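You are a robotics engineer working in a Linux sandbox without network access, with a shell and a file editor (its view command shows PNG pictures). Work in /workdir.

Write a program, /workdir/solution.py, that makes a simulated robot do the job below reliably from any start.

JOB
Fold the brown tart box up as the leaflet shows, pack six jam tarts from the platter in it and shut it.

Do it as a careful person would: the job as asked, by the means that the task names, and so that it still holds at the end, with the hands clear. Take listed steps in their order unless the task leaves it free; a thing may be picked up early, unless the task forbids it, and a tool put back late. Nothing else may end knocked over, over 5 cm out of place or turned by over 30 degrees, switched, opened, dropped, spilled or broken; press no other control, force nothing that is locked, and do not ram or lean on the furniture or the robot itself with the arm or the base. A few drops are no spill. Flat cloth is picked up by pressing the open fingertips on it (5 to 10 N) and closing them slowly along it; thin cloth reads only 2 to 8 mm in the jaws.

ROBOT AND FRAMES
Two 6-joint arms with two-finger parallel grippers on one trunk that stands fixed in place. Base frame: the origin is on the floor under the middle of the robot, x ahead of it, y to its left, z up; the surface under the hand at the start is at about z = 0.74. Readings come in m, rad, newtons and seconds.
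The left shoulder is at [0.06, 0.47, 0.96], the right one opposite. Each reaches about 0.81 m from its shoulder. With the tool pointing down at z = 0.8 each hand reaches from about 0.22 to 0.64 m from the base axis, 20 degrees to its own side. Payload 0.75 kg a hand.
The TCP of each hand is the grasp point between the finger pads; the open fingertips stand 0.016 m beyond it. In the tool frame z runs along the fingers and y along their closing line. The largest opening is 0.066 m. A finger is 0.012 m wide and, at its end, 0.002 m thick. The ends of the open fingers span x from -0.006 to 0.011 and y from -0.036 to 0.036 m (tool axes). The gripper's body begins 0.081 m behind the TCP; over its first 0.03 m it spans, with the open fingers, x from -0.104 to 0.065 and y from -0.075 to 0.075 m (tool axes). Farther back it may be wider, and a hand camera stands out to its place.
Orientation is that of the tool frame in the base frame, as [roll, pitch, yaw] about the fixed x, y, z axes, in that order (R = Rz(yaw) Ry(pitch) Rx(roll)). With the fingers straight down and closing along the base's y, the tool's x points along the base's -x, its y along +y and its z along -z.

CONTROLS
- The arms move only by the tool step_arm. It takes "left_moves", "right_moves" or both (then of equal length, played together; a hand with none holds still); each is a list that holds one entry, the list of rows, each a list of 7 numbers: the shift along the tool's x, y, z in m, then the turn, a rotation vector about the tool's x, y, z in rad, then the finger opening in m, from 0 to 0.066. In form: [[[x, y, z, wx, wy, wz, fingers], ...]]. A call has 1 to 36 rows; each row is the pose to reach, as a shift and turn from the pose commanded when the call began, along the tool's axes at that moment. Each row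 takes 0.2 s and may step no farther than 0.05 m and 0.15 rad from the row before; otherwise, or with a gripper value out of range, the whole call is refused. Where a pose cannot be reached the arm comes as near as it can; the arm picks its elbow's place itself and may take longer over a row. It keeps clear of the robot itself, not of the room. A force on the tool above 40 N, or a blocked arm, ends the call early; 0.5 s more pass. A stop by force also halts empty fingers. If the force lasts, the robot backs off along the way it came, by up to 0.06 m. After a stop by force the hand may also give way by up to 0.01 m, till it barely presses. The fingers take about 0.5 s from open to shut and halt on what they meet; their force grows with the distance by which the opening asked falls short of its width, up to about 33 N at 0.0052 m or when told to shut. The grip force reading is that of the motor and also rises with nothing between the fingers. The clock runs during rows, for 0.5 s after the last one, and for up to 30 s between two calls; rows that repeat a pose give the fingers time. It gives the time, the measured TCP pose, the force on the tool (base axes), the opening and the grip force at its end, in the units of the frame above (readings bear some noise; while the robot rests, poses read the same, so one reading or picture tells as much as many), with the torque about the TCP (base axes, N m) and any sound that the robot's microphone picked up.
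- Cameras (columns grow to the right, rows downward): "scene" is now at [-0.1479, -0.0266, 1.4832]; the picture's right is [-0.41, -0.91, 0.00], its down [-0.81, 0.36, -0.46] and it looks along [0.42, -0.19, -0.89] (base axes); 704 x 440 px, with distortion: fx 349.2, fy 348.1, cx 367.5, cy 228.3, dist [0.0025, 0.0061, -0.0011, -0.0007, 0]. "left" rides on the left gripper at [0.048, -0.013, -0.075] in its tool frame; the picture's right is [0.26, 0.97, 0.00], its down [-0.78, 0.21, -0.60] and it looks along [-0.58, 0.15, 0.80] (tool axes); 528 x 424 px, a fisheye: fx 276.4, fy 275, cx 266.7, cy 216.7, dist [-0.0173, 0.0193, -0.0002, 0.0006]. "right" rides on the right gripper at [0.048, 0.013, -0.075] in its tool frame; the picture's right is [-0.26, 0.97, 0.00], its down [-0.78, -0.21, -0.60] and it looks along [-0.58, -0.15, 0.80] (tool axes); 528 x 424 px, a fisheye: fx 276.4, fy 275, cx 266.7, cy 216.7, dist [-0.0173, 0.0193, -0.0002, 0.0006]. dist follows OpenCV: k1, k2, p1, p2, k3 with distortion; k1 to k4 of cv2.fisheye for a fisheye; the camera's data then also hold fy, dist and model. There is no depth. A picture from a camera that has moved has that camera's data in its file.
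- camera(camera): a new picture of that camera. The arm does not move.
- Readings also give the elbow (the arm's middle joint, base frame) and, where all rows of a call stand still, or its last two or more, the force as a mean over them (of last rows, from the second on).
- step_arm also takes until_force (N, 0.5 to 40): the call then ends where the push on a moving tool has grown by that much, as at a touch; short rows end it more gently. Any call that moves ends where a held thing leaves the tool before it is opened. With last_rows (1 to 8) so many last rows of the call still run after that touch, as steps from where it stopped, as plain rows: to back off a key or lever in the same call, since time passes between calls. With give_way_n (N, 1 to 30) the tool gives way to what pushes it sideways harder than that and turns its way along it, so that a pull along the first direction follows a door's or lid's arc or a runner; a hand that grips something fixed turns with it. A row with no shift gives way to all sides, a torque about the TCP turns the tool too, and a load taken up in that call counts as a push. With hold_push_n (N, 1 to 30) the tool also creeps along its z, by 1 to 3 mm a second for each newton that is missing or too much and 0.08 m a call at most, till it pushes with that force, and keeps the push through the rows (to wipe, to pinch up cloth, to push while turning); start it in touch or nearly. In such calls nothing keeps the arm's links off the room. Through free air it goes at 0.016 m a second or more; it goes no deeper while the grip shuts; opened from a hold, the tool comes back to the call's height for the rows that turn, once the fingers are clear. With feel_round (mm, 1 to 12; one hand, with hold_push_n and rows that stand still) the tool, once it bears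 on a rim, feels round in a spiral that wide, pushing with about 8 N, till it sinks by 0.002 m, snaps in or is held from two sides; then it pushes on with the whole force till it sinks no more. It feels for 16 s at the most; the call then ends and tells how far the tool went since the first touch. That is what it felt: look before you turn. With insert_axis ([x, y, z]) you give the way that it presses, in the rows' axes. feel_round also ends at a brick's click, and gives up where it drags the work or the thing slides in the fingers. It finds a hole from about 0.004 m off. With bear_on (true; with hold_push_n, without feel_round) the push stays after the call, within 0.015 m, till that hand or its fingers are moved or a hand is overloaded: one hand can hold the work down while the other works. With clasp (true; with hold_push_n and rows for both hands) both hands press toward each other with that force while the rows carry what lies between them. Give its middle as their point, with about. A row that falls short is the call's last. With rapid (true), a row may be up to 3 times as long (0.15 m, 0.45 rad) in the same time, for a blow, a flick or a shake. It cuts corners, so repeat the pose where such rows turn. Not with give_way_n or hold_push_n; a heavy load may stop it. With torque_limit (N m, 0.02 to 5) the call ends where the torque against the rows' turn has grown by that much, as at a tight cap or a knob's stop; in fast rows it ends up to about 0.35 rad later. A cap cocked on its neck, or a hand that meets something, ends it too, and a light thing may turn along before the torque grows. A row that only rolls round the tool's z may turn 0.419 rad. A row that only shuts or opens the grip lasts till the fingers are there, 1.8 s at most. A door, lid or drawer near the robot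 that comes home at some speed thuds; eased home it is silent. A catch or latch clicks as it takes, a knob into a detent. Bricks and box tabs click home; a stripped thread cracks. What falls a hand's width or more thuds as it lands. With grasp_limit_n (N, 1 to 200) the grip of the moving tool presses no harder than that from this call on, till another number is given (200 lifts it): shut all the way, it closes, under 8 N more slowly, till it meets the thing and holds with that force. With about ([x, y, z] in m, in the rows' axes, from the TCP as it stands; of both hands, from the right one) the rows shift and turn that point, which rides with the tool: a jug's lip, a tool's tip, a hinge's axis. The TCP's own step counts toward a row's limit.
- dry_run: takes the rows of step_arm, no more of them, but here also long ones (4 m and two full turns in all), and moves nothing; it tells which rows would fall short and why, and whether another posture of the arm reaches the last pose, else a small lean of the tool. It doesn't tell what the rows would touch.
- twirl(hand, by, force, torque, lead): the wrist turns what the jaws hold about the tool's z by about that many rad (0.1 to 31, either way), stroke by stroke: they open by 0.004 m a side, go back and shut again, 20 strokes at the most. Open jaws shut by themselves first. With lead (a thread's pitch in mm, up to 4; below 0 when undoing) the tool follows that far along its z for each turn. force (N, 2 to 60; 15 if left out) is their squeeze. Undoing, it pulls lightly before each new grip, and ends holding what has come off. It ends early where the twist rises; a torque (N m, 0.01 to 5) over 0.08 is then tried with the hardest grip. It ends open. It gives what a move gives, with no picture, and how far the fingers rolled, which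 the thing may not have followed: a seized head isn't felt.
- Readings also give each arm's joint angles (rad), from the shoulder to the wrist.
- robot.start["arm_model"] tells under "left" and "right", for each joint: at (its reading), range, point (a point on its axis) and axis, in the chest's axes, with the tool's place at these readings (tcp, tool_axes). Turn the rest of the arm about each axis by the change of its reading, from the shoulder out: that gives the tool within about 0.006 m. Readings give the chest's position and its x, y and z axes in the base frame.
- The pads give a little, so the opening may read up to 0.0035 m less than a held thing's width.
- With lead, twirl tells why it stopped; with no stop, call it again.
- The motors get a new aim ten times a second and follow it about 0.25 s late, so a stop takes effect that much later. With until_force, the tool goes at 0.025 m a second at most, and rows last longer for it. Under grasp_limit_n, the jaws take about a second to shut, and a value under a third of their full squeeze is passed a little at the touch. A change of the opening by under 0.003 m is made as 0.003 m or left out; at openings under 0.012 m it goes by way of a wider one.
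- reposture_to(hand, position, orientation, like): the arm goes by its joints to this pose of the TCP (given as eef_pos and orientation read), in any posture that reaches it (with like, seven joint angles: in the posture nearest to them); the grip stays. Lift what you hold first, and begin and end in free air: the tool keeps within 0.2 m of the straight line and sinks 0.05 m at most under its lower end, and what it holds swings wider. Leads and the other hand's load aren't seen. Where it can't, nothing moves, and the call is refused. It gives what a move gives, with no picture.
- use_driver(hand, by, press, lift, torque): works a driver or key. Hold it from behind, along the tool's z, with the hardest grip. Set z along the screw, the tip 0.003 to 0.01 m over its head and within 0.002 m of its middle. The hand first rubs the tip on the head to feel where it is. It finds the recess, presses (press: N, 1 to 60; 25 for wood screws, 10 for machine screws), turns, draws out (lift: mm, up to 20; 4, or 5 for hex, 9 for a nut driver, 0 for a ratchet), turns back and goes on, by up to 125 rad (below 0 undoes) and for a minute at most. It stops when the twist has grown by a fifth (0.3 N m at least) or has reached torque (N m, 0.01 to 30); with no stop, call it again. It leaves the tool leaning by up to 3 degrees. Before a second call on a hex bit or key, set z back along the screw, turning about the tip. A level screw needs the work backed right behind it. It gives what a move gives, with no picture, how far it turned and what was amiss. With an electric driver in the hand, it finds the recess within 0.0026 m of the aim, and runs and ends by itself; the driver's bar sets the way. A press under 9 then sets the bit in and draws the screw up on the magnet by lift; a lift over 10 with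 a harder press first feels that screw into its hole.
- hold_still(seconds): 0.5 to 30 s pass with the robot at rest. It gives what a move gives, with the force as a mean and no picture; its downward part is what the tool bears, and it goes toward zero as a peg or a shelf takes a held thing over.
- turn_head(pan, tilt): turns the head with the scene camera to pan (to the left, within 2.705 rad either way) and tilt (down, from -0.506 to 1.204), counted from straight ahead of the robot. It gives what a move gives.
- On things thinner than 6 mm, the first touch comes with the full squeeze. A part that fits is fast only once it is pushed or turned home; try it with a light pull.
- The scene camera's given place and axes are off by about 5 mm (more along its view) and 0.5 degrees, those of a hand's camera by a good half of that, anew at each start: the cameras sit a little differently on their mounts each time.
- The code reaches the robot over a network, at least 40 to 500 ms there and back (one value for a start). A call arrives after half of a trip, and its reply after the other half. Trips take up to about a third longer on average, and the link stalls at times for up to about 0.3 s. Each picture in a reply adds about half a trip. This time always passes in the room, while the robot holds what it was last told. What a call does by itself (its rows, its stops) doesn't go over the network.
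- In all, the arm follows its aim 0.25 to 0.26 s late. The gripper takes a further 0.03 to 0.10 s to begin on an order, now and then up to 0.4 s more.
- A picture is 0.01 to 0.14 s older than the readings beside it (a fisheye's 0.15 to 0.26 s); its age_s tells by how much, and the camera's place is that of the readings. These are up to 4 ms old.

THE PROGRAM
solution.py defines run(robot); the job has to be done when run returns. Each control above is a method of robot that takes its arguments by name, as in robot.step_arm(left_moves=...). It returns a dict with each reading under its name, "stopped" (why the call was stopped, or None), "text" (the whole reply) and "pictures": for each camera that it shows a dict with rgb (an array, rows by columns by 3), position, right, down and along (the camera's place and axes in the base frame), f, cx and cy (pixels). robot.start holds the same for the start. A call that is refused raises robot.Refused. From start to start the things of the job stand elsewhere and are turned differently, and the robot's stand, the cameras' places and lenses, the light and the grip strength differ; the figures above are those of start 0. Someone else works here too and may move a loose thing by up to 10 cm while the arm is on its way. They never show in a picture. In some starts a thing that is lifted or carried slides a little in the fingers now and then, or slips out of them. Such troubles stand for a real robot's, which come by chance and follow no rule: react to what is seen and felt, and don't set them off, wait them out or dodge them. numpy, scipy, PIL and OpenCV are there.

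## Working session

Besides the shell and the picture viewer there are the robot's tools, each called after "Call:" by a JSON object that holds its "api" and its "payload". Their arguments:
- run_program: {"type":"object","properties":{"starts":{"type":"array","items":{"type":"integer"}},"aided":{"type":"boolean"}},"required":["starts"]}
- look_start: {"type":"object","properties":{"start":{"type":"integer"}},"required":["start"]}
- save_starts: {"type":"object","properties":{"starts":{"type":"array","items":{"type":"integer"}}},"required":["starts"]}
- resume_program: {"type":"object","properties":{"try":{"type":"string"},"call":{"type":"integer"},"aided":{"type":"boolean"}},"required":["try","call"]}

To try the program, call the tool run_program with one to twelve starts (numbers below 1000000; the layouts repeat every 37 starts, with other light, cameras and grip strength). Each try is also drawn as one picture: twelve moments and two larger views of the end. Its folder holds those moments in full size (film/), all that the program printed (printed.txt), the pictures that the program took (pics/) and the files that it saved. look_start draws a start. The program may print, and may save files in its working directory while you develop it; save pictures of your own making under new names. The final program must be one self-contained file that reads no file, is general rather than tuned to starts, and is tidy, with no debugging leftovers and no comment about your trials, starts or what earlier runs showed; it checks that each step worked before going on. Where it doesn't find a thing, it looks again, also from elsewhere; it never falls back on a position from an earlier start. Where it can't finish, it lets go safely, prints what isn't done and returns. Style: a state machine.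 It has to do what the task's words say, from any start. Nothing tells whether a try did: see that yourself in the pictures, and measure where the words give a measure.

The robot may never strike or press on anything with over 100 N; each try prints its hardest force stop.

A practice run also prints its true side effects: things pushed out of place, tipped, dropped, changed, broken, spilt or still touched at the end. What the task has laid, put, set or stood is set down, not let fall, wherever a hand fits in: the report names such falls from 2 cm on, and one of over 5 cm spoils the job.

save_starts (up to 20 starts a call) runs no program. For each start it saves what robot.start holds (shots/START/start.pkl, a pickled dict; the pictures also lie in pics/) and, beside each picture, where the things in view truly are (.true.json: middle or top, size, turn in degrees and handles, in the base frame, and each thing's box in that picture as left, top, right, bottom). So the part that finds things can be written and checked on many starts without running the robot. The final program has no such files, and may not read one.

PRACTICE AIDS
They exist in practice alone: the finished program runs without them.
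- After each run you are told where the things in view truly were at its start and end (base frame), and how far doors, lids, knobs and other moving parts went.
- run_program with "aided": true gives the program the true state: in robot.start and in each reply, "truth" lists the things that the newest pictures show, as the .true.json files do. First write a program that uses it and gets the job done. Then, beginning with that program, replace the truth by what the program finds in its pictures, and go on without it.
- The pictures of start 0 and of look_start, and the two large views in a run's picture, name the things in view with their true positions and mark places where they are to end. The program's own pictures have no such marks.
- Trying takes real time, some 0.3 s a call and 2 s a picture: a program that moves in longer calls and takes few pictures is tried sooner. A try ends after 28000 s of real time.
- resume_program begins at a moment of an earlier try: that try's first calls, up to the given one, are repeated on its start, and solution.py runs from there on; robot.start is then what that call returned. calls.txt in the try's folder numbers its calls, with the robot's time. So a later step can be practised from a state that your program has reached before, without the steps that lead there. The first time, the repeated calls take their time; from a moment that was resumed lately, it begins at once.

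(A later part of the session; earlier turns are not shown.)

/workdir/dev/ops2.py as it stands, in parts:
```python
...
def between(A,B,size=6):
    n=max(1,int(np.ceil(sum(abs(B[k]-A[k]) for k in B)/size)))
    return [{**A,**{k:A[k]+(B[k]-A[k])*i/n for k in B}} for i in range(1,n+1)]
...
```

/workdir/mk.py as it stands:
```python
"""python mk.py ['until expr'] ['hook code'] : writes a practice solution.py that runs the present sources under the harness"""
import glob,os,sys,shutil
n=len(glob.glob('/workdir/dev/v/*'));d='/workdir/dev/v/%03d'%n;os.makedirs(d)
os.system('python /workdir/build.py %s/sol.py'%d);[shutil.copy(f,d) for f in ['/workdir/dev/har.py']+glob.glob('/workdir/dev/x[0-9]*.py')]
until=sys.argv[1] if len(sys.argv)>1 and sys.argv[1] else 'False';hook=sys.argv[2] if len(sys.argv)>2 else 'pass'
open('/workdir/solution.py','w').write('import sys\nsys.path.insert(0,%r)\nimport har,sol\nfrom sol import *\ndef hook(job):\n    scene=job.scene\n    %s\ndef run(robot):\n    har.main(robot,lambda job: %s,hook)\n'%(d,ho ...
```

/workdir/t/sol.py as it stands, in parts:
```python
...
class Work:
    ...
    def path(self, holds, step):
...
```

```bash
cd /workdir; for d in runs/151_* runs/147_*; do echo "## $d"; awk '/== close_front/{f=1} /== latch_front/{f=0} f' $d/log.txt | sed -E 's/ +/ /g; s/\[ /[/g; s/\. / /g; s/\.\]/]/g; s/ miss//' | awk '/fit sl/{match($0,/at \[[^]]*\] err \[[^]]*\].*/); fit=substr($0,RSTART,130)} /do l roll_front_wall/{n++; if(n==1) print "  ",fit; if(n>=2&&n<=4) {sub(/^.*roll_front_wall [0-9]* /,""); printf "      %s", $0}} /PRINT/{print "  FAIL"; n=0} /== close_front/{n=0} END{print ""}'; done 2>&1 | cut -c1-260
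```

```text
## runs/151_start15
   at [412 -182 -7.2] err [5 7 0.8] fro13/13 top2/3 inn59/57 bac25/25 fs69/74 ffe59/62 fbe88/88 ns70 nfe63/63 nbe86
      [0.1 1.5 -2.5] w 65.8/66 sq 1 F [-2 7 3]      [-2.2 3.4 -5.5] w 42.8/42 sq 0 F [-5 9 4]      [-4.9 1.2 -7.3] w 42.4/41 sq 0 F [-4 5 2]  FAIL
   at [408.9 -186.9 -7 ] err [4.9 7.1 -0 ] fro24/24 inn60/59 bac24/24 fs69/75* ffe63/62 fbe85/88 ns72 nfe65/63 nbe85
      [0.1 0.7 -2.3] w 64.8/66 sq 1 F [-3 7 3]      [-2.6 2 -2.8] w 42.1/42 sq 1 F [-5 8 5]      [-2.7 -0.2 -1.4] w 42.1/41 sq 1 F [-4 5 6]
## runs/151_start16
   at [409.6 -189.3 -9.3] err [-1.4 -0.3 -0.3] fro14/14 inn46/46 bac24/25 fs70/75 ffe58/60 fbe85/85 ns70 nfe62/62 nbe88
      [0.3 1.9 -2 ] w 66.0/66 sq 0 F [-3 7 3]      [-2.1 0.8 -0.1] w 42.7/42 sq 2 F [-7 10 8]      [-1.3 0.1 1.5] w 42.2/41 sq 2 F [-6 7 8]
## runs/151_start17

## runs/151_start18
   at [413.2 -184.2 -6.9] err [-2.8 4.8 0.1] fro14/14 top2/3 inn55/54 bac24/25 fs68/74* ffe64/61 fbe88/88 ns65 nfe64/63 nbe89
      [0.5 1 -1.2] w 65.9/66 sq 0 F [-3 8 5]      [-3.4 -1.5 1.4] w 42.6/42 sq 2 F [-6 9 8]      [-2.3 -3.5 2.3] w 42.3/41 sq 1 F [-4 3 7]
## runs/151_start2
   at [411.1 -190.9 -8.4] err [8.1 2.1 -0.4] fro15/14 top1/4 inn56/53 bac25/25 fs70/74 ffe60/61 fbe85/84 ns67 nfe64/64 nbe93/93
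      [-0.4 3.3 -2.3] w 66.0/66 sq 0 F [-3 8 4]      [-3.7 1.1 -4 ] w 42.3/42 sq 1 F [-5 8 4]      [-6.8 0.7 -10.5] w 42.1/41 sq 0 F [-5 6 2]  FAIL
   at [418.3 -200.5 -14.6] err [8.3 2.5 0.4] fro30/29 top0/3 inn60/58 bac20/19 lid-3 fs71/74 ffe62/61 fbe84/84 ns67 nfe63/61 nbe93
      [-1.4 1 -1.1] w 66.0/66 sq 0 F [-4 7 5]      [-3.9 -1 -1.2] w 42.3/42 sq 2 F [-8 8 7]      [-2.6 -2.7 0.7] w 42.1/41 sq 1 F [-6 6 6]
## runs/151_start20
   at [409.3 -189.1 -8.5] err [-2.7 2.9 -0.5] fro13/13 inn58/57 bac26/25 fs70/74 ffe63/61 fbe89/88 ns65 nfe64/63 nbe89
      [0.6 2.6 -1.6] w 66.0/66 sq 0 F [-3 8 4]      [-1.4 2.5 -3.9] w 42.2/42 sq 1 F [-5 8 5]      [-0.8 1.1 -0.1] w 42.2/41 sq 2 F [-6 9 9]  FAIL
   at [404.3 -190.4 -7.5] err [-1.7 3.6 -0.5] fro31/31 inn65/64 bac24/24 fs70/74 ffe63/61 fbe88/88 ns66 nfe63/63 nbe90
      [-1.2 0.3 -0.3] w 65.4/66 sq 1 F [-3 7 5]      [-2.9 -0.1 -0.4] w 42.2/42 sq 1 F [-4 8 5]      [-1.8 -1.3 0.1] w 42.2/41 sq 1 F [-4 5 6]
## runs/151_start21
   at [407.9 -191.5 -9.2] err [-1.1 -4.5 -1.2] fro13/14 inn47/47 bac24/24 fs64/73* ffe60/61 fbe90/89 ns70 nfe65/65 nbe86
      [1 1.1 -0.4] w 66.0/66 sq 1 F [-3 8 5]      [-0.8 4.2 1.7] w 43.5/42 sq 3 F [-8 13 10]      [-0.1 0.2 1.9] w 41.8/41 sq 2 F [-5 7 8]
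## runs/151_start22
   at [426.6 -190.4 -10.1] err [6.6 5.6 0.9] fro14/14 inn57/57 bac25/24 fs71/74 ffe63/64 fbe87/86 ns70 nfe64/64 nbe88
      [1.7 3.5 -2.3] w 66.0/66 sq 0 F [-2 7 4]      [-3.2 1.5 -7.7] w 42.4/42 sq 0 F [-4 6 2]      [-5 2.1 -9.7] w 42.4/41 sq 0 F [-4 5 2]  FAIL
   at [429.5 -196.7 -14.4] err [6.5 6.3 0.6] fro21/21 inn56/58 bac23/22 lid-3 fs73/74 ffe66/64 fbe87/86 ns70 nfe65/64 nbe88
      [1.1 3.1 -2.1] w 66.0/66 sq 0 F [-2 7 3]      [-3.3 1.5 -7.3] w 42.3/42 sq 1 F [-5 7 3]      [-5.1 1.7 -8.5] w 42.3/41 sq 0 F [-4 5 2]  FAIL
   at [428 -205.2 -18.9] err [8 6.8 0.1] fro26/26 top3/-0 inn55/59 bac22/22 lid-3 fs72/73 ffe64/64 fbe86/86 ns70 nfe64/64 nbe88
      [0.9 3.1 -2 ] w 66.0/66 sq 0 F [-3 7 3]      [-0.1 3 -2.6] w 42.6/42 sq 2 F [-7 7 6]      [0.3 -0.1 -1.4] w 42.1/41 sq 0 F [-5 4 5]
## runs/151_start33
  FAIL
  FAIL
  FAIL
  FAIL
  FAIL

## runs/151_start5
   at [423.5 -186.3 -9.2] err [1.5 3.7 -0.2] fro15/14 top1/4 inn54/51 bac25/25 fs71/75 ffe60 fbe87/86 ns70 nfe64/64 nbe89
      [0.6 1.2 -1.2] w 65.9/66 sq 0 F [-3 7 4]      [-2 -1 -0.7] w 42.6/42 sq 1 F [-5 7 6]      [-1.1 -1.8 1.6] w 42.6/41 sq 1 F [-5 5 7]
## runs/151_start6
   at [415.1 -200 -11.1] err [-7.9 -1 -0.1] fro14 inn56/57 bac25/24 fs70/74 ffe67/64 fbe89/88 ns69 nfe66/66 nbe88
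      [0.5 2.4 -1.8] w 65.9/66 sq 0 F [-4 8 4]      [-3 0.4 -2.3] w 42.8/42 sq 2 F [-7 9 6]      [-2.7 -2.2 0.2] w 42.2/41 sq 1 F [-6 6 6]
## runs/151_start8
   at [425.3 -189.1 -11 ] err [-0.7 0.9 0 ] fro14/14 inn55/56 bac24/24 fs69/74 ffe61/62 fbe89/88 ns69 nfe63/63 nbe85
      [0.3 2.2 -2.5] w 66.1/66 sq 1 F [-4 8 4]      [-2.6 2.5 -4.2] w 42.3/42 sq 2 F [-7 9 5]      [-1.7 1.4 -0.1] w 42.3/41 sq 1 F [-7 9 8]  FAIL
   at [425.3 -190.3 -10.4] err [-0.7 0.7 -0.4] fro31/32 inn71/66* bac22/22 fs69/73 ffe65/63 fbe88/88 ns65 nfe60/58 nbe85
      [-1.4 0.9 -0.7] w 66.1/66 sq 0 F [-3 7 3]      [-3.3 0.5 -2.1] w 42.6/42 sq 2 F [-7 9 6]      [-2.5 -1.3 0.2] w 42.3/41 sq 1 F [-5 5 6]
## runs/147_start10
   at [411.3 -187.8 -9.2] err [-2.7 -1.8 -0.2] fro18/17 top2/3 inn55/54 bac25/25 fs70/74 ffe63/63 fbe85/84 ns71 nfe66/65 nbe85
      [-0.5 1.2 -1.4] w 65.8/66 sq 1 F [-2 7 3]      [-3.2 -3.3 1.1] w 42.0/41 sq 1 F [-5 6 7]      [-0.9 -2.2 0.7] w 33.8/34 sq 1 F [-3 4 6]
## runs/147_start11
   at [407.9 -197.4 -12.7] err [5.9 1.6 0.3] fro16 top2/4 inn57/54 bac25/25 fs67/73* ffe63/63 fbe89/88 ns68 nfe65/65 nbe87
      [0.2 2.8 -1.7] w 66.0/66 sq 1 F [-3 8 4]      [-1.5 -1.7 1.2] w 40.1/41 sq 2 F [-4 5 7]      [-2.6 -3 -0.7] w 34.7/34 sq 1 F [-2 2 5]
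## runs/147_start12
   at [411.4 -202.9 -14.1] err [-0.6 1.1 -0.1] fro17 top2/4 inn54/51 bac25/25 fs71/74 ffe61/61 fbe88/88 ns71 nfe64/64 nbe89
      [-0.6 1.2 -0.9] w 66.0/66 sq 0 F [-4 9 5]      [-0.8 -2.4 2 ] w 40.5/41 sq 2 F [-5 5 7]      [-1.2 -3.1 1.1] w 34.3/34 sq 1 F [-2 3 5]
## runs/147_start13
   at [425.1 -188.5 -10.3] err [-0.9 0.5 -0.3] fro15 top1/4 inn55/52 bac24/25 fs71/75 ffe60/60 fbe89/88 ns70 nfe66/65 nbe86
      [1.2 2.3 -2.4] w 66.0/66 sq 2 F [-4 8 4]      [-2.9 -0 1.2] w 40.9/41 sq 3 F [-8 10 10]      [-0.2 9 -13.9] w 34.5/34 sq 1 F [-4 7 1]  FAIL
   at [411.2 -198.6 -9.3] err [-1.8 0.4 -0.3] fro43/40 top-10/2* inn56/42* bac24/25 fs72/74 ffe60/69* fbe88/88 ns68/57* nfe65/59* nbe
      [-3.2 -3 1.3] w 66.0/66 sq 0 F [-3 6 5]      [-2 -2 2.1] w 42.0/41 sq 1 F [-5 6 7]      [-2.3 -2.6 0.3] w 34.3/34 sq 2 F [-3 4 5]
## runs/147_start19
   at [423.8 -191.6 -15.3] err [4.8 3.4 0.7] fro14 inn57/56 bac24/23 fs71/74 ffe62/62 fbe86/86 ns70 nfe65/65 nbe88
      [2.5 3.3 -1.5] w 65.9/66 sq 0 F [-3 7 4]      [0.3 2.4 -0.3] w 41.8/41 sq 4 F [-8 9 8]      [-0.7 9.6 -11.4] w 34.2/34 sq 1 F [-4 6 2]  FAIL
  FAIL
   at [402.9 -190.8 -18.8] err [4.9 6.2 0.2] fro42 top-7/2* inn52/45* bac25/24 fs67/74* ffe62/68* fbe85/86 ns68 nfe65/58* nbe88
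      [-1.3 -2.2 1.4] w 65.9/66 sq 0 F [-3 5 4]      [0.5 -0.4 1.8] w 42.5/41 sq 1 F [-5 5 7]      [-1.6 -5.7 1.6] w 34.2/34 sq 0 F [-1 1 5]
## runs/147_start2

## runs/147_start33

## runs/147_start34
   at [409.2 -188.3 -9 ] err [-2.8 -3.3 -1 ] fro18/17 top2/3 inn54/52 bac25/25 fs69/74* ffe62/60 fbe86/85 ns67 nfe67/65 nbe85
      [0.9 0.7 0.2] w 66.0/66 sq 0 F [-4 8 5]      [-1.3 -1.8 2.4] w 40.6/41 sq 1 F [-5 6 7]      [-2.1 -1.4 0.3] w 34.5/34 sq 1 F [-2 3 5]
## runs/147_start4
   at [409.2 -191.5 -10.1] err [-4.8 -1.5 -1.1] fro18/17 inn53/52 bac25/25 fs70/74 ffe64/63 fbe89/88 ns70 nfe67/65 nbe88
      [0.1 1.4 -1.1] w 66.0/66 sq 0 F [-3 7 4]      [-0.7 -0.6 1.9] w 42.2/41 sq 1 F [-6 7 8]      [-1.2 -2.9 2.1] w 33.9/34 sq 1 F [-4 4 7]
## runs/147_start6

## runs/147_start7
   at [409 -186.3 -9.6] err [-2 -7.3 -0.6] fro17/16 top1/5 inn57/54 bac25/25 fs70/74 ffe62/62 fbe89/88 ns70 nfe68/67 nbe87/87
      [-1.4 1.8 -1.2] w 66.0/66 sq 0 F [-4 8 4]      [-1.9 -1.6 1.5] w 42.2/41 sq 1 F [-5 6 7]      [-1.4 -0.9 0.7] w 34.3/34 sq 0 F [-2 3 5]
## runs/147_start8
```

```bash
cd /workdir; python - <<'E'
import sys
sys.path.insert(0,'/workdir/dev'); from ed import *
between('l','ROLL = np.array(','                 (90, 9, 105,','''ROLL = np.array([(15, 1, 57, 17.5, -66, 37, 10, 2, 66, 0, 0),
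                 (19, 3, 75, 17.5, -66, 33, 16, 6, 66, 2.3, 0),
                 (32, 5, 84, 17.5, -66, 26, 26, 13, 66, 4, 0),
                 (60, 6, 87, 18, -65, 16, 34, 18, 66, 4.5, 0),
                 (61, 6, 87, 18, -62, 16, 36, 18, 42, 4.5, 1.2),
                 (90, 6, 88, 20, -62, 16, 34, 18, 42, 5, 1.2),
''')
E
cd t; timeout 500 python mock.py "[33,0,24]"; cd ..; python mk.py "(job.runs[job.state]>15 and job.state is not place_tart) or har.SPY.clock>2200"
```

```text
33 ok clock 1276 cpu 55 pics 180 tartmoves 9 PUSHl[40. -4.] PUSHp[ 0. 40.] raise_(410,-225,-11) fold_e(380,-210,-16) break_(395,-275,-8) close_(386,-190,-14) fold_l(405,-155,-0) fold_l(405,-155,-5) fold_l(375,-155,-5)
0 ok clock 1195 cpu 33 pics 174 tartmoves 9 learn_(290,-254,0) PUSHl[40.  1.] PUSHp[ 0. 40.] raise_(410,-240,-6) fold_e(380,-225,-1) break_(410,-240,-2) break_(410,-275,-3) break_(395,-205,-15) fold_l(375,-155,-0)
24 ok clock 1089 cpu 16 pics 158 tartmoves 11 raise_(425,-210,-6) break_(425,-275,-3) break_(425,-190,-10) fold_l(405,-155,-0)
/workdir/dev/v/015
```

Call:
{"api": "run_program", "payload": {"starts": [5,17,33,0,23,24,25,26,28,29,31,32], "aided": true}}

```text
start 5: the program ran to its end; ended at 1215 s after 656 calls; force stops 0; side effects: none; picture: runs/152_start5/film.png
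truly, at the start (base frame, m): brown tart box middle [0.441, -0.23, 0.741], turned -170.0 degrees; jam tart middle [0.372, 0.073, 0.761], turned -71.0 degrees; brown tart box inside top [0.441, -0.232, 0.743], turned -170.0 degrees; jam tart middle [0.465, 0.156, 0.761], turned -12.0 degrees; jam tart middle [0.288, 0.162, 0.761], turned -46.0 degrees; jam tart middle [0.458, 0.07, 0.761], turned -48.0 degrees; jam tart middle [0.28, 0.08, 0.761], turned -58.0 degrees; jam tart middle [0.372, 0.16, 0.761], turned -88.0 degrees; platter middle [0.373, 0.117, 0.745], turned -92.0 degrees; brown tart box right front ear middle [0.303, -0.127, 0.741], turned to 0.0 degrees (shut 90.0, open 0.0); brown tart box wall top middle [0.416, -0.084, 0.741], turned to 0.0 degrees (shut 90.0, open 0.0); brown tart box front wall middle [0.42, -0.109, 0.741], turned to -0.0 degrees (shut 90.0, open 0.0); brown tart box inner wall middle [0.412, -0.06, 0.741], turned to 0.0 degrees (shut 90.0, open 0.0); brown tart box right side middle [0.324, -0.25, 0.741], turned to 0.0 degrees (shut 90.0, open 0.0); brown tart box left front ear middle [0.536, -0.087, 0.741], turned to 0.0 degrees (shut 90.0, open 0.0); brown tart box left side middle [0.557, -0.211, 0.741], turned to 0.0 degrees (shut 90.0, open 0.0)
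truly, at the end (base frame, m): brown tart box inside top [0.395, -0.162, 0.743], turned 179.0 degrees; brown tart box back wall middle [0.393, -0.263, 0.763], turned to 87.2 degrees (shut 90.0, open 0.0); brown tart box lid middle [0.395, -0.167, 0.781], turned to 94.7 degrees (shut 90.0, open 0.0); brown tart box right lid wing middle [0.303, -0.163, 0.764], turned to 92.8 degrees (shut 90.0, open 0.0); brown tart box right side middle [0.298, -0.158, 0.763], turned to 89.4 degrees (shut 90.0, open 0.0)
truly, parts that move: brown tart box right front ear turns from 90 (shut) to 0 (open) degrees: 0 at the start, -0.7 to 90 on the way, 89.5 at the end; brown tart box wall top turns from 90 (shut) to 0 (open) degrees: 0 at the start, 0 to 81.5 on the way, 81.3 at the end; brown tart box front wall turns from 90 (shut) to 0 (open) degrees: -0 at the start, -0 to 90.7 on the way, 89.4 at the end; brown tart box inner wall turns from 90 (shut) to 0 (open) degrees: 0 at the start, 0 to 128.8 on the way, 97.8 at the end; brown tart box right side turns from 90 (shut) to 0 (open) degrees: 0 at the start, 0 to 134.9 on the way, 89.4 at the end; brown tart box left front ear turns from 90 (shut) to 0 (open) degrees: 0 at the start, -1.8 to 90.1 on the way, 89.5 at the end; brown tart box left side turns from 90 (shut) to 0 (open) degrees: 0 at the start, -0.1 to 136.4 on the way, 89.4 at the end; brown tart box right lid wing turns from 90 (shut) to 0 (open) degrees: 0 at the start, -1.2 to 172 on the way, 92.8 at the end
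Trying again, as the left hand slid off the inner wall.

start 17: the program ran to its end; ended at 1367 s after 823 calls; force stops 1, the hardest at 40 N; side effects: none; picture: runs/152_start17/film.png
truly, at the start (base frame, m): brown tart box middle [0.438, -0.087, 0.741], turned 179.0 degrees; jam tart middle [0.363, 0.246, 0.761], turned 160.0 degrees; brown tart box inside top [0.438, -0.089, 0.743], turned 179.0 degrees; jam tart middle [0.556, 0.246, 0.761], turned 162.0 degrees; jam tart middle [0.482, 0.208, 0.761], turned 120.0 degrees; jam tart middle [0.524, 0.322, 0.761], turned 150.0 degrees; jam tart middle [0.441, 0.285, 0.761], turned 137.0 degrees; jam tart middle [0.398, 0.167, 0.761], turned -163.0 degrees; brown tart box right side middle [0.32, -0.085, 0.741], turned to 0.0 degrees (shut 90.0, open 0.0); brown tart box right front ear middle [0.322, 0.04, 0.741], turned to 0.0 degrees (shut 90.0, open 0.0); brown tart box front wall middle [0.44, 0.036, 0.741], turned to -0.0 degrees (shut 90.0, open 0.0); brown tart box right back ear middle [0.318, -0.208, 0.741], turned to 0.0 degrees (shut 90.0, open 0.0); brown tart box wall top middle [0.44, 0.061, 0.741], turned to 0.0 degrees (shut 90.0, open 0.0); brown tart box inner wall middle [0.441, 0.086, 0.741], turned to 0.0 degrees (shut 90.0, open 0.0); brown tart box back wall middle [0.436, -0.21, 0.741], turned to -0.0 degrees (shut 90.0, open 0.0); platter middle [0.461, 0.245, 0.745], turned 116.0 degrees
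truly, at the end (base frame, m): brown tart box inside top [0.398, -0.16, 0.743], turned 180.0 degrees; brown tart box back wall middle [0.397, -0.261, 0.763], turned to 87.3 degrees (shut 90.0, open 0.0); platter middle [0.461, 0.245, 0.745], turned 116.0 degrees; brown tart box lid middle [0.398, -0.165, 0.781], turned to 94.7 degrees (shut 90.0, open 0.0); brown tart box right lid wing middle [0.307, -0.163, 0.764], turned to 92.4 degrees (shut 90.0, open 0.0); brown tart box right side middle [0.301, -0.158, 0.763], turned to 89.4 degrees (shut 90.0, open 0.0)
truly, parts that move: brown tart box right side turns from 90 (shut) to 0 (open) degrees: 0 at the start, 0 to 133.6 on the way, 89.4 at the end; brown tart box right front ear turns from 90 (shut) to 0 (open) degrees: 0 at the start, -0.1 to 96.3 on the way, 89.5 at the end; brown tart box front wall turns from 90 (shut) to 0 (open) degrees: -0 at the start, -0 to 90.8 on the way, 89.4 at the end; brown tart box right back ear turns from 90 (shut) to 0 (open) degrees: 0 at the start, 0 to 168.6 on the way, 88.8 at the end; brown tart box wall top turns from 90 (shut) to 0 (open) degrees: 0 at the start, 0 to 80.7 on the way, 80.5 at the end; brown tart box inner wall turns from 90 (shut) to 0 (open) degrees: 0 at the start, 0 to 135.9 on the way, 98.5 at the end; brown tart box back wall turns from 90 (shut) to 0 (open) degrees: -0 at the start, -2.5 to 90.6 on the way, 87.3 at the end; brown tart box left side turns from 90 (shut) to 0 (open) degrees: 0 at the start, -0.1 to 135.9 on the way, 89.4 at the end
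Trying again, as the right hand was stopped (stopped in row 3 (right hand): the force on the tool passed its limit at 40 N (the readings are from after the stop); the commanded pose is now the measured one).
Trying again, as the left hand slid off the inner wall.
Trying again, as the left hand can't reach its work.

start 33: the program ran to its end; ended at 1199 s after 609 calls; force stops 1, the hardest at 40 N; side effects: none; picture: runs/152_start33/film.png
truly, at the start (base frame, m): brown tart box middle [0.311, -0.258, 0.741], turned 159.0 degrees; jam tart middle [0.477, 0.076, 0.761], turned 75.0 degrees; brown tart box inside top [0.31, -0.26, 0.743], turned 159.0 degrees; jam tart middle [0.356, 0.089, 0.761], turned 45.0 degrees; jam tart middle [0.42, 0.148, 0.761], turned 61.0 degrees; jam tart middle [0.295, 0.16, 0.761], turned 121.0 degrees; jam tart middle [0.411, 0.026, 0.761], turned 87.0 degrees; jam tart middle [0.364, 0.214, 0.761], turned 85.0 degrees; platter middle [0.387, 0.119, 0.745], turned 40.0 degrees; brown tart box front wall middle [0.354, -0.142, 0.741], turned to -0.0 degrees (shut 90.0, open 0.0); brown tart box wall top middle [0.363, -0.119, 0.741], turned to 0.0 degrees (shut 90.0, open 0.0); brown tart box inner wall middle [0.371, -0.096, 0.741], turned to 0.0 degrees (shut 90.0, open 0.0); brown tart box right front ear middle [0.244, -0.099, 0.741], turned to 0.0 degrees (shut 90.0, open 0.0); brown tart box right side middle [0.2, -0.217, 0.741], turned to 0.0 degrees (shut 90.0, open 0.0); brown tart box left front ear middle [0.465, -0.182, 0.741], turned to 0.0 degrees (shut 90.0, open 0.0); brown tart box left side middle [0.421, -0.299, 0.741], turned to 0.0 degrees (shut 90.0, open 0.0)
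truly, at the end (base frame, m): brown tart box middle [0.397, -0.273, 0.741], turned 173.0 degrees; jam tart middle [0.488, 0.122, 0.761], turned 82.0 degrees; brown tart box inside top [0.397, -0.275, 0.743], turned 173.0 degrees; jam tart middle [0.367, 0.119, 0.761], turned 52.0 degrees; jam tart middle [0.423, 0.186, 0.761], turned 69.0 degrees; jam tart middle [0.298, 0.182, 0.761], turned 128.0 degrees; jam tart middle [0.429, 0.064, 0.761], turned 94.0 degrees; jam tart middle [0.359, 0.244, 0.761], turned 92.0 degrees; brown tart box lid flap middle [0.353, -0.608, 0.833], turned to 0.1 degrees (shut 90.0, open 0.0); brown tart box right lid wing middle [0.259, -0.491, 0.794], turned to 1.4 degrees (shut 90.0, open 0.0); brown tart box lid middle [0.367, -0.503, 0.793], turned to -1.7 degrees (shut 90.0, open 0.0); brown tart box right back ear middle [0.304, -0.361, 0.77], turned to 88.8 degrees (shut 90.0, open 0.0); brown tart box left lid wing middle [0.475, -0.52, 0.794], turned to 0.0 degrees (shut 90.0, open 0.0); brown tart box back wall middle [0.381, -0.394, 0.75], turned to 22.7 degrees (shut 90.0, open 0.0); brown tart box left back ear middle [0.464, -0.381, 0.77], turned to 89.6 degrees (shut 90.0, open 0.0); brown tart box right side middle [0.294, -0.26, 0.762], turned to 70.7 degrees (shut 90.0, open 0.0)
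truly, parts that move: brown tart box front wall turns from 90 (shut) to 0 (open) degrees: -0 at the start, -0 to 24.4 on the way, 12.9 at the end; brown tart box wall top turns from 90 (shut) to 0 (open) degrees: 0 at the start, 0 to 12.7 on the way, 1.4 at the end; brown tart box inner wall turns from 90 (shut) to 0 (open) degrees: 0 at the start, 0 to 94.7 on the way, 58.1 at the end; brown tart box right front ear turns from 90 (shut) to 0 (open) degrees: 0 at the start, -0.9 to 71 on the way, 64.5 at the end; brown tart box right side turns from 90 (shut) to 0 (open) degrees: 0 at the start, 0 to 135 on the way, 70.7 at the end; brown tart box left front ear turns from 90 (shut) to 0 (open) degrees: 0 at the start, -1.3 to 63 on the way, 61.7 at the end; brown tart box left side turns from 90 (shut) to 0 (open) degrees: 0 at the start, -0.1 to 135.4 on the way, 70.8 at the end; brown tart box back wall turns from 90 (shut) to 0 (open) degrees: -0 at the start, -2.6 to 22.7 on the way, 22.7 at the end
Trying again, as the right hand was stopped (stopped in row 3 (right hand): the force on the tool passed its limit at 40 N (the readings are from after the stop); the commanded pose is now the measured one).
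Trying again, as there is no room to work on the box.
Trying again, as there is no room to work on the box.
Trying again, as there is no room to work on the box.
Trying again, as there is no room to work on the box.
Trying again, as there is no room to work on the box.
Trying again, as there is no room to work on the box.
Trying again, as there is no room to work on the box.
Trying again, as there is no room to work on the box.
Trying again, as there is no room to work on the box.
Giving up: the front wall is not latched, and nothing after that is done.

start 0: the program ran to its end; ended at 1695 s after 893 calls; force stops 0; side effects: none; picture: runs/152_start0/film.png
truly, at the start (base frame, m): brown tart box middle [0.305, -0.299, 0.741], turned -180.0 degrees; jam tart middle [0.485, 0.164, 0.761], turned 160.0 degrees; brown tart box inside top [0.305, -0.3, 0.743], turned -180.0 degrees; jam tart middle [0.409, 0.113, 0.761], turned 147.0 degrees; jam tart middle [0.386, -0.01, 0.761], turned -154.0 degrees; jam tart middle [0.53, 0.094, 0.761], turned 172.0 degrees; jam tart middle [0.339, 0.063, 0.761], turned 170.0 degrees; jam tart middle [0.463, 0.044, 0.761], turned 130.0 degrees; platter middle [0.436, 0.078, 0.745], turned 125.0 degrees; brown tart box inner wall middle [0.303, -0.126, 0.741], turned to 0.0 degrees (shut 90.0, open 0.0); brown tart box wall top middle [0.303, -0.15, 0.741], turned to 0.0 degrees (shut 90.0, open 0.0); brown tart box front wall middle [0.304, -0.175, 0.741], turned to -0.0 degrees (shut 90.0, open 0.0); brown tart box right front ear middle [0.186, -0.174, 0.741], turned to 0.0 degrees (shut 90.0, open 0.0); brown tart box left front ear middle [0.422, -0.172, 0.741], turned to 0.0 degrees (shut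 90.0, open 0.0); brown tart box right side middle [0.186, -0.3, 0.741], turned to 0.0 degrees (shut 90.0, open 0.0); brown tart box left side middle [0.423, -0.298, 0.741], turned to 0.0 degrees (shut 90.0, open 0.0)
truly, at the end (base frame, m): brown tart box middle [0.384, -0.146, 0.741], turned 178.0 degrees; brown tart box inside top [0.384, -0.148, 0.743], turned 178.0 degrees; brown tart box back wall middle [0.38, -0.249, 0.763], turned to 87.2 degrees (shut 90.0, open 0.0); leaflet middle [0.654, -0.379, 0.873], turned -92.0 degrees; brown tart box lid middle [0.384, -0.153, 0.781], turned to 94.7 degrees (shut 90.0, open 0.0); brown tart box right lid wing middle [0.292, -0.148, 0.764], turned to 90.1 degrees (shut 90.0, open 0.0); brown tart box right side middle [0.287, -0.143, 0.763], turned to 89.4 degrees (shut 90.0, open 0.0)
truly, parts that move: brown tart box inner wall turns from 90 (shut) to 0 (open) degrees: 0 at the start, 0 to 136.8 on the way, 98 at the end; brown tart box wall top turns from 90 (shut) to 0 (open) degrees: 0 at the start, 0 to 82.2 on the way, 81.1 at the end; brown tart box front wall turns from 90 (shut) to 0 (open) degrees: -0 at the start, -0 to 90.8 on the way, 89.4 at the end; brown tart box right front ear turns from 90 (shut) to 0 (open) degrees: 0 at the start, 0 to 90.6 on the way, 89.5 at the end; brown tart box left front ear turns from 90 (shut) to 0 (open) degrees: 0 at the start, -0.2 to 89.9 on the way, 89.5 at the end; brown tart box right side turns from 90 (shut) to 0 (open) degrees: 0 at the start, 0 to 124.4 on the way, 89.4 at the end; brown tart box left side turns from 90 (shut) to 0 (open) degrees: 0 at the start, -0.1 to 135.4 on the way, 89.4 at the end; brown tart box back wall turns from 90 (shut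) to 0 (open) degrees: -0 at the start, -2.3 to 90.6 on the way, 87.2 at the end
Trying again, as the left hand slid off the inner wall.
Trying again, as the left hand can't reach its work.

start 23: the program ran to its end; ended at 1153 s after 692 calls; force stops 0; side effects: none; picture: runs/152_start23/film.png
truly, at the start (base frame, m): brown tart box middle [0.5, -0.221, 0.741], turned -168.0 degrees; jam tart middle [0.592, 0.145, 0.761], turned -62.0 degrees; brown tart box inside top [0.501, -0.222, 0.743], turned -168.0 degrees; jam tart middle [0.45, 0.276, 0.761], turned -60.0 degrees; jam tart middle [0.62, 0.227, 0.761], turned -26.0 degrees; jam tart middle [0.422, 0.198, 0.761], turned -72.0 degrees; jam tart middle [0.531, 0.254, 0.761], turned -102.0 degrees; jam tart middle [0.509, 0.169, 0.761], turned -85.0 degrees; brown tart box right front ear middle [0.359, -0.122, 0.741], turned to 0.0 degrees (shut 90.0, open 0.0); platter middle [0.521, 0.212, 0.745], turned -107.0 degrees; brown tart box inner wall middle [0.465, -0.052, 0.741], turned to 0.0 degrees (shut 90.0, open 0.0); brown tart box wall top middle [0.47, -0.076, 0.741], turned to 0.0 degrees (shut 90.0, open 0.0); brown tart box front wall middle [0.475, -0.1, 0.741], turned to -0.0 degrees (shut 90.0, open 0.0); brown tart box right side middle [0.385, -0.245, 0.741], turned to 0.0 degrees (shut 90.0, open 0.0); brown tart box left front ear middle [0.59, -0.074, 0.741], turned to 0.0 degrees (shut 90.0, open 0.0)
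truly, at the end (base frame, m): brown tart box inside top [0.391, -0.162, 0.743], turned 179.0 degrees; brown tart box back wall middle [0.389, -0.263, 0.763], turned to 87.3 degrees (shut 90.0, open 0.0); brown tart box lid middle [0.391, -0.167, 0.781], turned to 94.7 degrees (shut 90.0, open 0.0); brown tart box right lid wing middle [0.3, -0.163, 0.764], turned to 92.1 degrees (shut 90.0, open 0.0); brown tart box right side middle [0.295, -0.158, 0.763], turned to 89.4 degrees (shut 90.0, open 0.0)
truly, parts that move: brown tart box right front ear turns from 90 (shut) to 0 (open) degrees: 0 at the start, -0.1 to 90 on the way, 89.5 at the end; brown tart box inner wall turns from 90 (shut) to 0 (open) degrees: 0 at the start, 0 to 130.2 on the way, 99.3 at the end; brown tart box wall top turns from 90 (shut) to 0 (open) degrees: 0 at the start, 0 to 80.4 on the way, 79.7 at the end; brown tart box front wall turns from 90 (shut) to 0 (open) degrees: -0 at the start, -0 to 90.7 on the way, 89.4 at the end; brown tart box right side turns from 90 (shut) to 0 (open) degrees: 0 at the start, 0 to 134.1 on the way, 89.4 at the end; brown tart box left front ear turns from 90 (shut) to 0 (open) degrees: 0 at the start, -1.4 to 90.1 on the way, 89.5 at the end; brown tart box right lid wing turns from 90 (shut) to 0 (open) degrees: 0 at the start, 0 to 172 on the way, 92.1 at the end; brown tart box right back ear turns from 90 (shut) to 0 (open) degrees: 0 at the start, 0 to 166.4 on the way, 88.7 at the end

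start 24: the program ran to its end; ended at 1395 s after 713 calls; force stops 0; side effects: none; picture: runs/152_start24/film.png
truly, at the start (base frame, m): brown tart box middle [0.538, -0.243, 0.741], turned 172.0 degrees; jam tart middle [0.411, 0.193, 0.761], turned 156.0 degrees; brown tart box inside top [0.538, -0.245, 0.743], turned 172.0 degrees; jam tart middle [0.436, 0.276, 0.761], turned 120.0 degrees; jam tart middle [0.608, 0.229, 0.761], turned 110.0 degrees; jam tart middle [0.501, 0.169, 0.761], turned 80.0 degrees; jam tart middle [0.52, 0.255, 0.761], turned 97.0 degrees; jam tart middle [0.583, 0.15, 0.761], turned 122.0 degrees; platter middle [0.51, 0.211, 0.745], turned 76.0 degrees; brown tart box right front ear middle [0.438, -0.103, 0.741], turned to 0.0 degrees (shut 90.0, open 0.0); brown tart box right side middle [0.421, -0.227, 0.741], turned to 0.0 degrees (shut 90.0, open 0.0); brown tart box front wall middle [0.555, -0.121, 0.741], turned to -0.0 degrees (shut 90.0, open 0.0); brown tart box wall top middle [0.558, -0.096, 0.741], turned to 0.0 degrees (shut 90.0, open 0.0); brown tart box inner wall middle [0.561, -0.072, 0.741], turned to 0.0 degrees (shut 90.0, open 0.0); brown tart box right back ear middle [0.405, -0.349, 0.741], turned to 0.0 degrees (shut 90.0, open 0.0); brown tart box back wall middle [0.522, -0.365, 0.741], turned to -0.0 degrees (shut 90.0, open 0.0)
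truly, at the end (base frame, m): brown tart box inside top [0.397, -0.158, 0.743], turned 179.0 degrees; brown tart box back wall middle [0.396, -0.259, 0.763], turned to 87.3 degrees (shut 90.0, open 0.0); brown tart box lid middle [0.397, -0.163, 0.781], turned to 94.7 degrees (shut 90.0, open 0.0); brown tart box right lid wing middle [0.306, -0.16, 0.764], turned to 93.3 degrees (shut 90.0, open 0.0); brown tart box right side middle [0.3, -0.155, 0.763], turned to 89.4 degrees (shut 90.0, open 0.0)
truly, parts that move: brown tart box right front ear turns from 90 (shut) to 0 (open) degrees: 0 at the start, -0.1 to 90 on the way, 89.5 at the end; brown tart box right side turns from 90 (shut) to 0 (open) degrees: 0 at the start, 0 to 133.8 on the way, 89.4 at the end; brown tart box front wall turns from 90 (shut) to 0 (open) degrees: -0 at the start, -0 to 90.7 on the way, 89.4 at the end; brown tart box wall top turns from 90 (shut) to 0 (open) degrees: 0 at the start, -0.1 to 80.9 on the way, 80.7 at the end; brown tart box inner wall turns from 90 (shut) to 0 (open) degrees: 0 at the start, 0 to 131 on the way, 98.2 at the end; brown tart box right back ear turns from 90 (shut) to 0 (open) degrees: 0 at the start, 0 to 167 on the way, 89.3 at the end; brown tart box back wall turns from 90 (shut) to 0 (open) degrees: -0 at the start, -2.6 to 90.6 on the way, 87.3 at the end; brown tart box right lid wing turns from 90 (shut) to 0 (open) degrees: 0 at the start, -0.7 to 172 on the way, 93.3 at the end
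Trying again, as the left hand slid off the inner wall.

start 25: the program ran to its end; ended at 1357 s after 769 calls; force stops 0; side effects: none; picture: runs/152_start25/film.png
truly, at the start (base frame, m): brown tart box middle [0.36, -0.2, 0.742], turned -177.0 degrees; jam tart middle [0.348, 0.124, 0.761], turned 48.0 degrees; brown tart box inside top [0.36, -0.201, 0.743], turned -177.0 degrees; jam tart middle [0.407, 0.065, 0.761], turned 90.0 degrees; jam tart middle [0.283, 0.192, 0.761], turned 125.0 degrees; jam tart middle [0.348, 0.249, 0.761], turned 88.0 degrees; jam tart middle [0.408, 0.187, 0.761], turned 65.0 degrees; jam tart middle [0.47, 0.12, 0.761], turned 78.0 degrees; brown tart box front wall middle [0.353, -0.076, 0.741], turned to 0.0 degrees (shut 90.0, open 0.0); brown tart box wall top middle [0.351, -0.052, 0.741], turned to -0.0 degrees (shut 90.0, open 0.0); platter middle [0.377, 0.156, 0.745], turned 44.0 degrees; brown tart box inner wall middle [0.35, -0.027, 0.741], turned to 0.0 degrees (shut 90.0, open 0.0); brown tart box right front ear middle [0.235, -0.081, 0.741], turned to 0.0 degrees (shut 90.0, open 0.0); brown tart box left front ear middle [0.471, -0.068, 0.741], turned to 0.0 degrees (shut 90.0, open 0.0); brown tart box right side middle [0.242, -0.206, 0.742], turned to 0.0 degrees (shut 90.0, open 0.0); brown tart box left side middle [0.478, -0.193, 0.742], turned to 0.0 degrees (shut 90.0, open 0.0)
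truly, at the end (base frame, m): brown tart box inside top [0.401, -0.158, 0.743], turned -180.0 degrees; brown tart box back wall middle [0.401, -0.259, 0.763], turned to 87.2 degrees (shut 90.0, open 0.0); brown tart box lid middle [0.401, -0.163, 0.781], turned to 94.7 degrees (shut 90.0, open 0.0); brown tart box right lid wing middle [0.31, -0.161, 0.764], turned to 91.6 degrees (shut 90.0, open 0.0); brown tart box right side middle [0.305, -0.156, 0.763], turned to 89.4 degrees (shut 90.0, open 0.0)
truly, parts that move: brown tart box front wall turns from 90 (shut) to 0 (open) degrees: 0 at the start, 0 to 90.7 on the way, 89.4 at the end; brown tart box wall top turns from 90 (shut) to 0 (open) degrees: -0 at the start, -0 to 82.5 on the way, 82.4 at the end; brown tart box inner wall turns from 90 (shut) to 0 (open) degrees: 0 at the start, 0 to 125.9 on the way, 96.7 at the end; brown tart box right front ear turns from 90 (shut) to 0 (open) degrees: 0 at the start, -0.7 to 90 on the way, 89.5 at the end; brown tart box left front ear turns from 90 (shut) to 0 (open) degrees: 0 at the start, -1.5 to 90.4 on the way, 89.5 at the end; brown tart box right side turns from 90 (shut) to 0 (open) degrees: 0 at the start, -0.1 to 134.9 on the way, 89.4 at the end; brown tart box left side turns from 90 (shut) to 0 (open) degrees: 0 at the start, -0.1 to 136.1 on the way, 89.4 at the end; brown tart box back wall turns from 90 (shut) to 0 (open) degrees: -0 at the start, -2.6 to 90.6 on the way, 87.2 at the end
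Trying again, as the right hand was stopped (out of reach).
Trying again, as a tart isn't where it should be.

start 26: the program ran to its end; ended at 168 s after 105 calls; force stops 0; side effects: none; picture: runs/152_start26/film.png
truly, at the start (base frame, m): brown tart box middle [0.441, -0.124, 0.741], turned 153.0 degrees; jam tart middle [0.502, 0.23, 0.761], turned 133.0 degrees; brown tart box inside top [0.44, -0.125, 0.743], turned 153.0 degrees; jam tart middle [0.411, 0.219, 0.761], turned 120.0 degrees; jam tart middle [0.428, 0.133, 0.761], turned 103.0 degrees; jam tart middle [0.336, 0.119, 0.761], turned 180.0 degrees; jam tart middle [0.326, 0.205, 0.761], turned 143.0 degrees; jam tart middle [0.51, 0.147, 0.761], turned 145.0 degrees; platter middle [0.419, 0.175, 0.745], turned 99.0 degrees; brown tart box right side middle [0.335, -0.07, 0.741], turned to 0.0 degrees (shut 90.0, open 0.0); brown tart box right front ear middle [0.392, 0.042, 0.741], turned to 0.0 degrees (shut 90.0, open 0.0); brown tart box front wall middle [0.496, -0.014, 0.741], turned to -0.0 degrees (shut 90.0, open 0.0); brown tart box wall top middle [0.508, 0.009, 0.741], turned to 0.0 degrees (shut 90.0, open 0.0); brown tart box right back ear middle [0.28, -0.18, 0.741], turned to 0.0 degrees (shut 90.0, open 0.0); brown tart box inner wall middle [0.519, 0.03, 0.741], turned to 0.0 degrees (shut 90.0, open 0.0); brown tart box back wall middle [0.385, -0.234, 0.741], turned to -0.0 degrees (shut 90.0, open 0.0)
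truly, at the end (base frame, m): brown tart box middle [0.439, -0.145, 0.742], turned 152.0 degrees; jam tart middle [0.502, 0.23, 0.761], turned 133.0 degrees; brown tart box inside top [0.438, -0.146, 0.743], turned 152.0 degrees; jam tart middle [0.411, 0.219, 0.761], turned 120.0 degrees; jam tart middle [0.428, 0.133, 0.761], turned 103.0 degrees; jam tart middle [0.336, 0.119, 0.761], turned 180.0 degrees; jam tart middle [0.326, 0.205, 0.761], turned 143.0 degrees; jam tart middle [0.51, 0.147, 0.761], turned 145.0 degrees; brown tart box lid flap middle [0.275, -0.46, 0.741], turned to 0.0 degrees (shut 90.0, open 0.0); brown tart box lid middle [0.327, -0.359, 0.741], turned to 0.0 degrees (shut 90.0, open 0.0); brown tart box left lid wing middle [0.423, -0.412, 0.742], turned to 0.0 degrees (shut 90.0, open 0.0); brown tart box right lid wing middle [0.23, -0.311, 0.742], turned to 0.0 degrees (shut 90.0, open 0.0); brown tart box back wall middle [0.382, -0.254, 0.741], turned to -0.0 degrees (shut 90.0, open 0.0); brown tart box left back ear middle [0.487, -0.308, 0.742], turned to 0.0 degrees (shut 90.0, open 0.0); brown tart box right back ear middle [0.278, -0.199, 0.742], turned to 0.0 degrees (shut 90.0, open 0.0)
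truly, parts that move: brown tart box right side turns from 90 (shut) to 0 (open) degrees: 0 at the start, 0 to 0 on the way, 0 at the end; brown tart box right front ear turns from 90 (shut) to 0 (open) degrees: 0 at the start, 0 to 0 on the way, 0 at the end; brown tart box front wall turns from 90 (shut) to 0 (open) degrees: -0 at the start, -0 to -0 on the way, 0 at the end; brown tart box wall top turns from 90 (shut) to 0 (open) degrees: 0 at the start, 0 to 0 on the way, 0 at the end; brown tart box right back ear turns from 90 (shut) to 0 (open) degrees: 0 at the start, 0 to 0 on the way, 0 at the end; brown tart box inner wall turns from 90 (shut) to 0 (open) degrees: 0 at the start, 0 to 0 on the way, -0 at the end; brown tart box back wall turns from 90 (shut) to 0 (open) degrees: -0 at the start, -0 to -0 on the way, -0 at the end; brown tart box lid flap turns from 90 (shut) to 0 (open) degrees: 0 at the start, 0 to 0 on the way, 0 at the end
Trying again, as the right hand's camera doesn't show the blank.
Trying again, as the right hand's camera doesn't show the blank.
Trying again, as the right hand's camera doesn't show the blank.
Giving up: the box is not folded, and nothing after that is done.

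start 28: the program ran to its end; ended at 1098 s after 683 calls; force stops 0; side effects: none; picture: runs/152_start28/film.png
truly, at the start (base frame, m): brown tart box middle [0.495, -0.284, 0.741], turned -163.0 degrees; jam tart middle [0.498, 0.117, 0.761], turned -19.0 degrees; brown tart box inside top [0.495, -0.285, 0.743], turned -163.0 degrees; jam tart middle [0.488, 0.242, 0.761], turned 41.0 degrees; jam tart middle [0.428, 0.17, 0.761], turned -35.0 degrees; jam tart middle [0.553, 0.183, 0.761], turned 5.0 degrees; jam tart middle [0.376, 0.104, 0.761], turned 7.0 degrees; jam tart middle [0.437, 0.048, 0.761], turned -5.0 degrees; platter middle [0.463, 0.144, 0.745], turned -40.0 degrees; brown tart box right front ear middle [0.345, -0.199, 0.741], turned to 0.0 degrees (shut 90.0, open 0.0); brown tart box inner wall middle [0.443, -0.119, 0.741], turned to 0.0 degrees (shut 90.0, open 0.0); brown tart box wall top middle [0.451, -0.142, 0.741], turned to 0.0 degrees (shut 90.0, open 0.0); brown tart box front wall middle [0.458, -0.166, 0.741], turned to -0.0 degrees (shut 90.0, open 0.0); brown tart box right side middle [0.382, -0.319, 0.741], turned to 0.0 degrees (shut 90.0, open 0.0); brown tart box left front ear middle [0.57, -0.129, 0.741], turned to 0.0 degrees (shut 90.0, open 0.0); brown tart box left side middle [0.608, -0.248, 0.741], turned to 0.0 degrees (shut 90.0, open 0.0)
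truly, at the end (base frame, m): brown tart box inside top [0.403, -0.154, 0.743], turned 179.0 degrees; brown tart box back wall middle [0.401, -0.255, 0.763], turned to 87.2 degrees (shut 90.0, open 0.0); brown tart box lid middle [0.402, -0.159, 0.781], turned to 94.7 degrees (shut 90.0, open 0.0); brown tart box right lid wing middle [0.311, -0.155, 0.764], turned to 90.3 degrees (shut 90.0, open 0.0); brown tart box right side middle [0.306, -0.15, 0.763], turned to 89.4 degrees (shut 90.0, open 0.0)
truly, parts that move: brown tart box right front ear turns from 90 (shut) to 0 (open) degrees: 0 at the start, -0.5 to 90 on the way, 89.5 at the end; brown tart box inner wall turns from 90 (shut) to 0 (open) degrees: 0 at the start, 0 to 125.8 on the way, 94.7 at the end; brown tart box wall top turns from 90 (shut) to 0 (open) degrees: 0 at the start, 0 to 85.5 on the way, 84.4 at the end; brown tart box front wall turns from 90 (shut) to 0 (open) degrees: -0 at the start, -0 to 90.7 on the way, 89.3 at the end; brown tart box right side turns from 90 (shut) to 0 (open) degrees: 0 at the start, 0 to 134.7 on the way, 89.4 at the end; brown tart box left front ear turns from 90 (shut) to 0 (open) degrees: 0 at the start, -1.2 to 90 on the way, 89.5 at the end; brown tart box left side turns from 90 (shut) to 0 (open) degrees: 0 at the start, -0.1 to 135.5 on the way, 89.4 at the end; brown tart box right back ear turns from 90 (shut) to 0 (open) degrees: 0 at the start, 0 to 165.9 on the way, 86.2 at the end
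Trying again, as a tart isn't where it should be.

start 29: the program ran to its end; ended at 1147 s after 640 calls; force stops 0; side effects: none; picture: runs/152_start29/film.png
truly, at the start (base frame, m): brown tart box middle [0.397, -0.112, 0.741], turned 157.0 degrees; jam tart middle [0.529, 0.252, 0.761], turned 119.0 degrees; brown tart box inside top [0.397, -0.114, 0.743], turned 157.0 degrees; jam tart middle [0.49, 0.33, 0.761], turned 136.0 degrees; jam tart middle [0.411, 0.294, 0.761], turned 159.0 degrees; jam tart middle [0.444, 0.214, 0.761], turned -165.0 degrees; jam tart middle [0.574, 0.366, 0.761], turned 149.0 degrees; jam tart middle [0.604, 0.288, 0.761], turned 161.0 degrees; brown tart box right side middle [0.289, -0.066, 0.741], turned to 0.0 degrees (shut 90.0, open 0.0); brown tart box right front ear middle [0.338, 0.05, 0.741], turned to 0.0 degrees (shut 90.0, open 0.0); platter middle [0.509, 0.29, 0.745], turned 114.0 degrees; brown tart box front wall middle [0.446, 0.001, 0.741], turned to -0.0 degrees (shut 90.0, open 0.0); brown tart box wall top middle [0.455, 0.024, 0.741], turned to 0.0 degrees (shut 90.0, open 0.0); brown tart box right back ear middle [0.241, -0.178, 0.741], turned to 0.0 degrees (shut 90.0, open 0.0); brown tart box inner wall middle [0.465, 0.047, 0.741], turned to 0.0 degrees (shut 90.0, open 0.0); brown tart box back wall middle [0.349, -0.225, 0.741], turned to -0.0 degrees (shut 90.0, open 0.0)
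truly, at the end (base frame, m): brown tart box inside top [0.392, -0.157, 0.743], turned 179.0 degrees; brown tart box back wall middle [0.39, -0.258, 0.763], turned to 87.3 degrees (shut 90.0, open 0.0); platter middle [0.509, 0.29, 0.745], turned 114.0 degrees; brown tart box lid middle [0.392, -0.163, 0.781], turned to 94.7 degrees (shut 90.0, open 0.0); brown tart box right lid wing middle [0.3, -0.159, 0.764], turned to 90.6 degrees (shut 90.0, open 0.0); brown tart box right side middle [0.296, -0.154, 0.763], turned to 89.4 degrees (shut 90.0, open 0.0)
truly, parts that move: brown tart box right side turns from 90 (shut) to 0 (open) degrees: 0 at the start, 0 to 135.1 on the way, 89.4 at the end; brown tart box right front ear turns from 90 (shut) to 0 (open) degrees: 0 at the start, -0.9 to 90 on the way, 89.5 at the end; brown tart box front wall turns from 90 (shut) to 0 (open) degrees: -0 at the start, -0 to 90.7 on the way, 89.4 at the end; brown tart box wall top turns from 90 (shut) to 0 (open) degrees: 0 at the start, 0 to 80.3 on the way, 80.1 at the end; brown tart box right back ear turns from 90 (shut) to 0 (open) degrees: 0 at the start, -0.6 to 165.1 on the way, 88.5 at the end; brown tart box inner wall turns from 90 (shut) to 0 (open) degrees: 0 at the start, 0 to 126.1 on the way, 98.9 at the end; brown tart box back wall turns from 90 (shut) to 0 (open) degrees: -0 at the start, -2.4 to 90.6 on the way, 87.3 at the end; brown tart box lid flap turns from 90 (shut) to 0 (open) degrees: 0 at the start, -14.1 to 96.7 on the way, 84.8 at the end
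Trying again, as a tart isn't where it should be.

start 31: the program ran to its end; ended at 1376 s after 716 calls; force stops 0; side effects: none; picture: runs/152_start31/film.png
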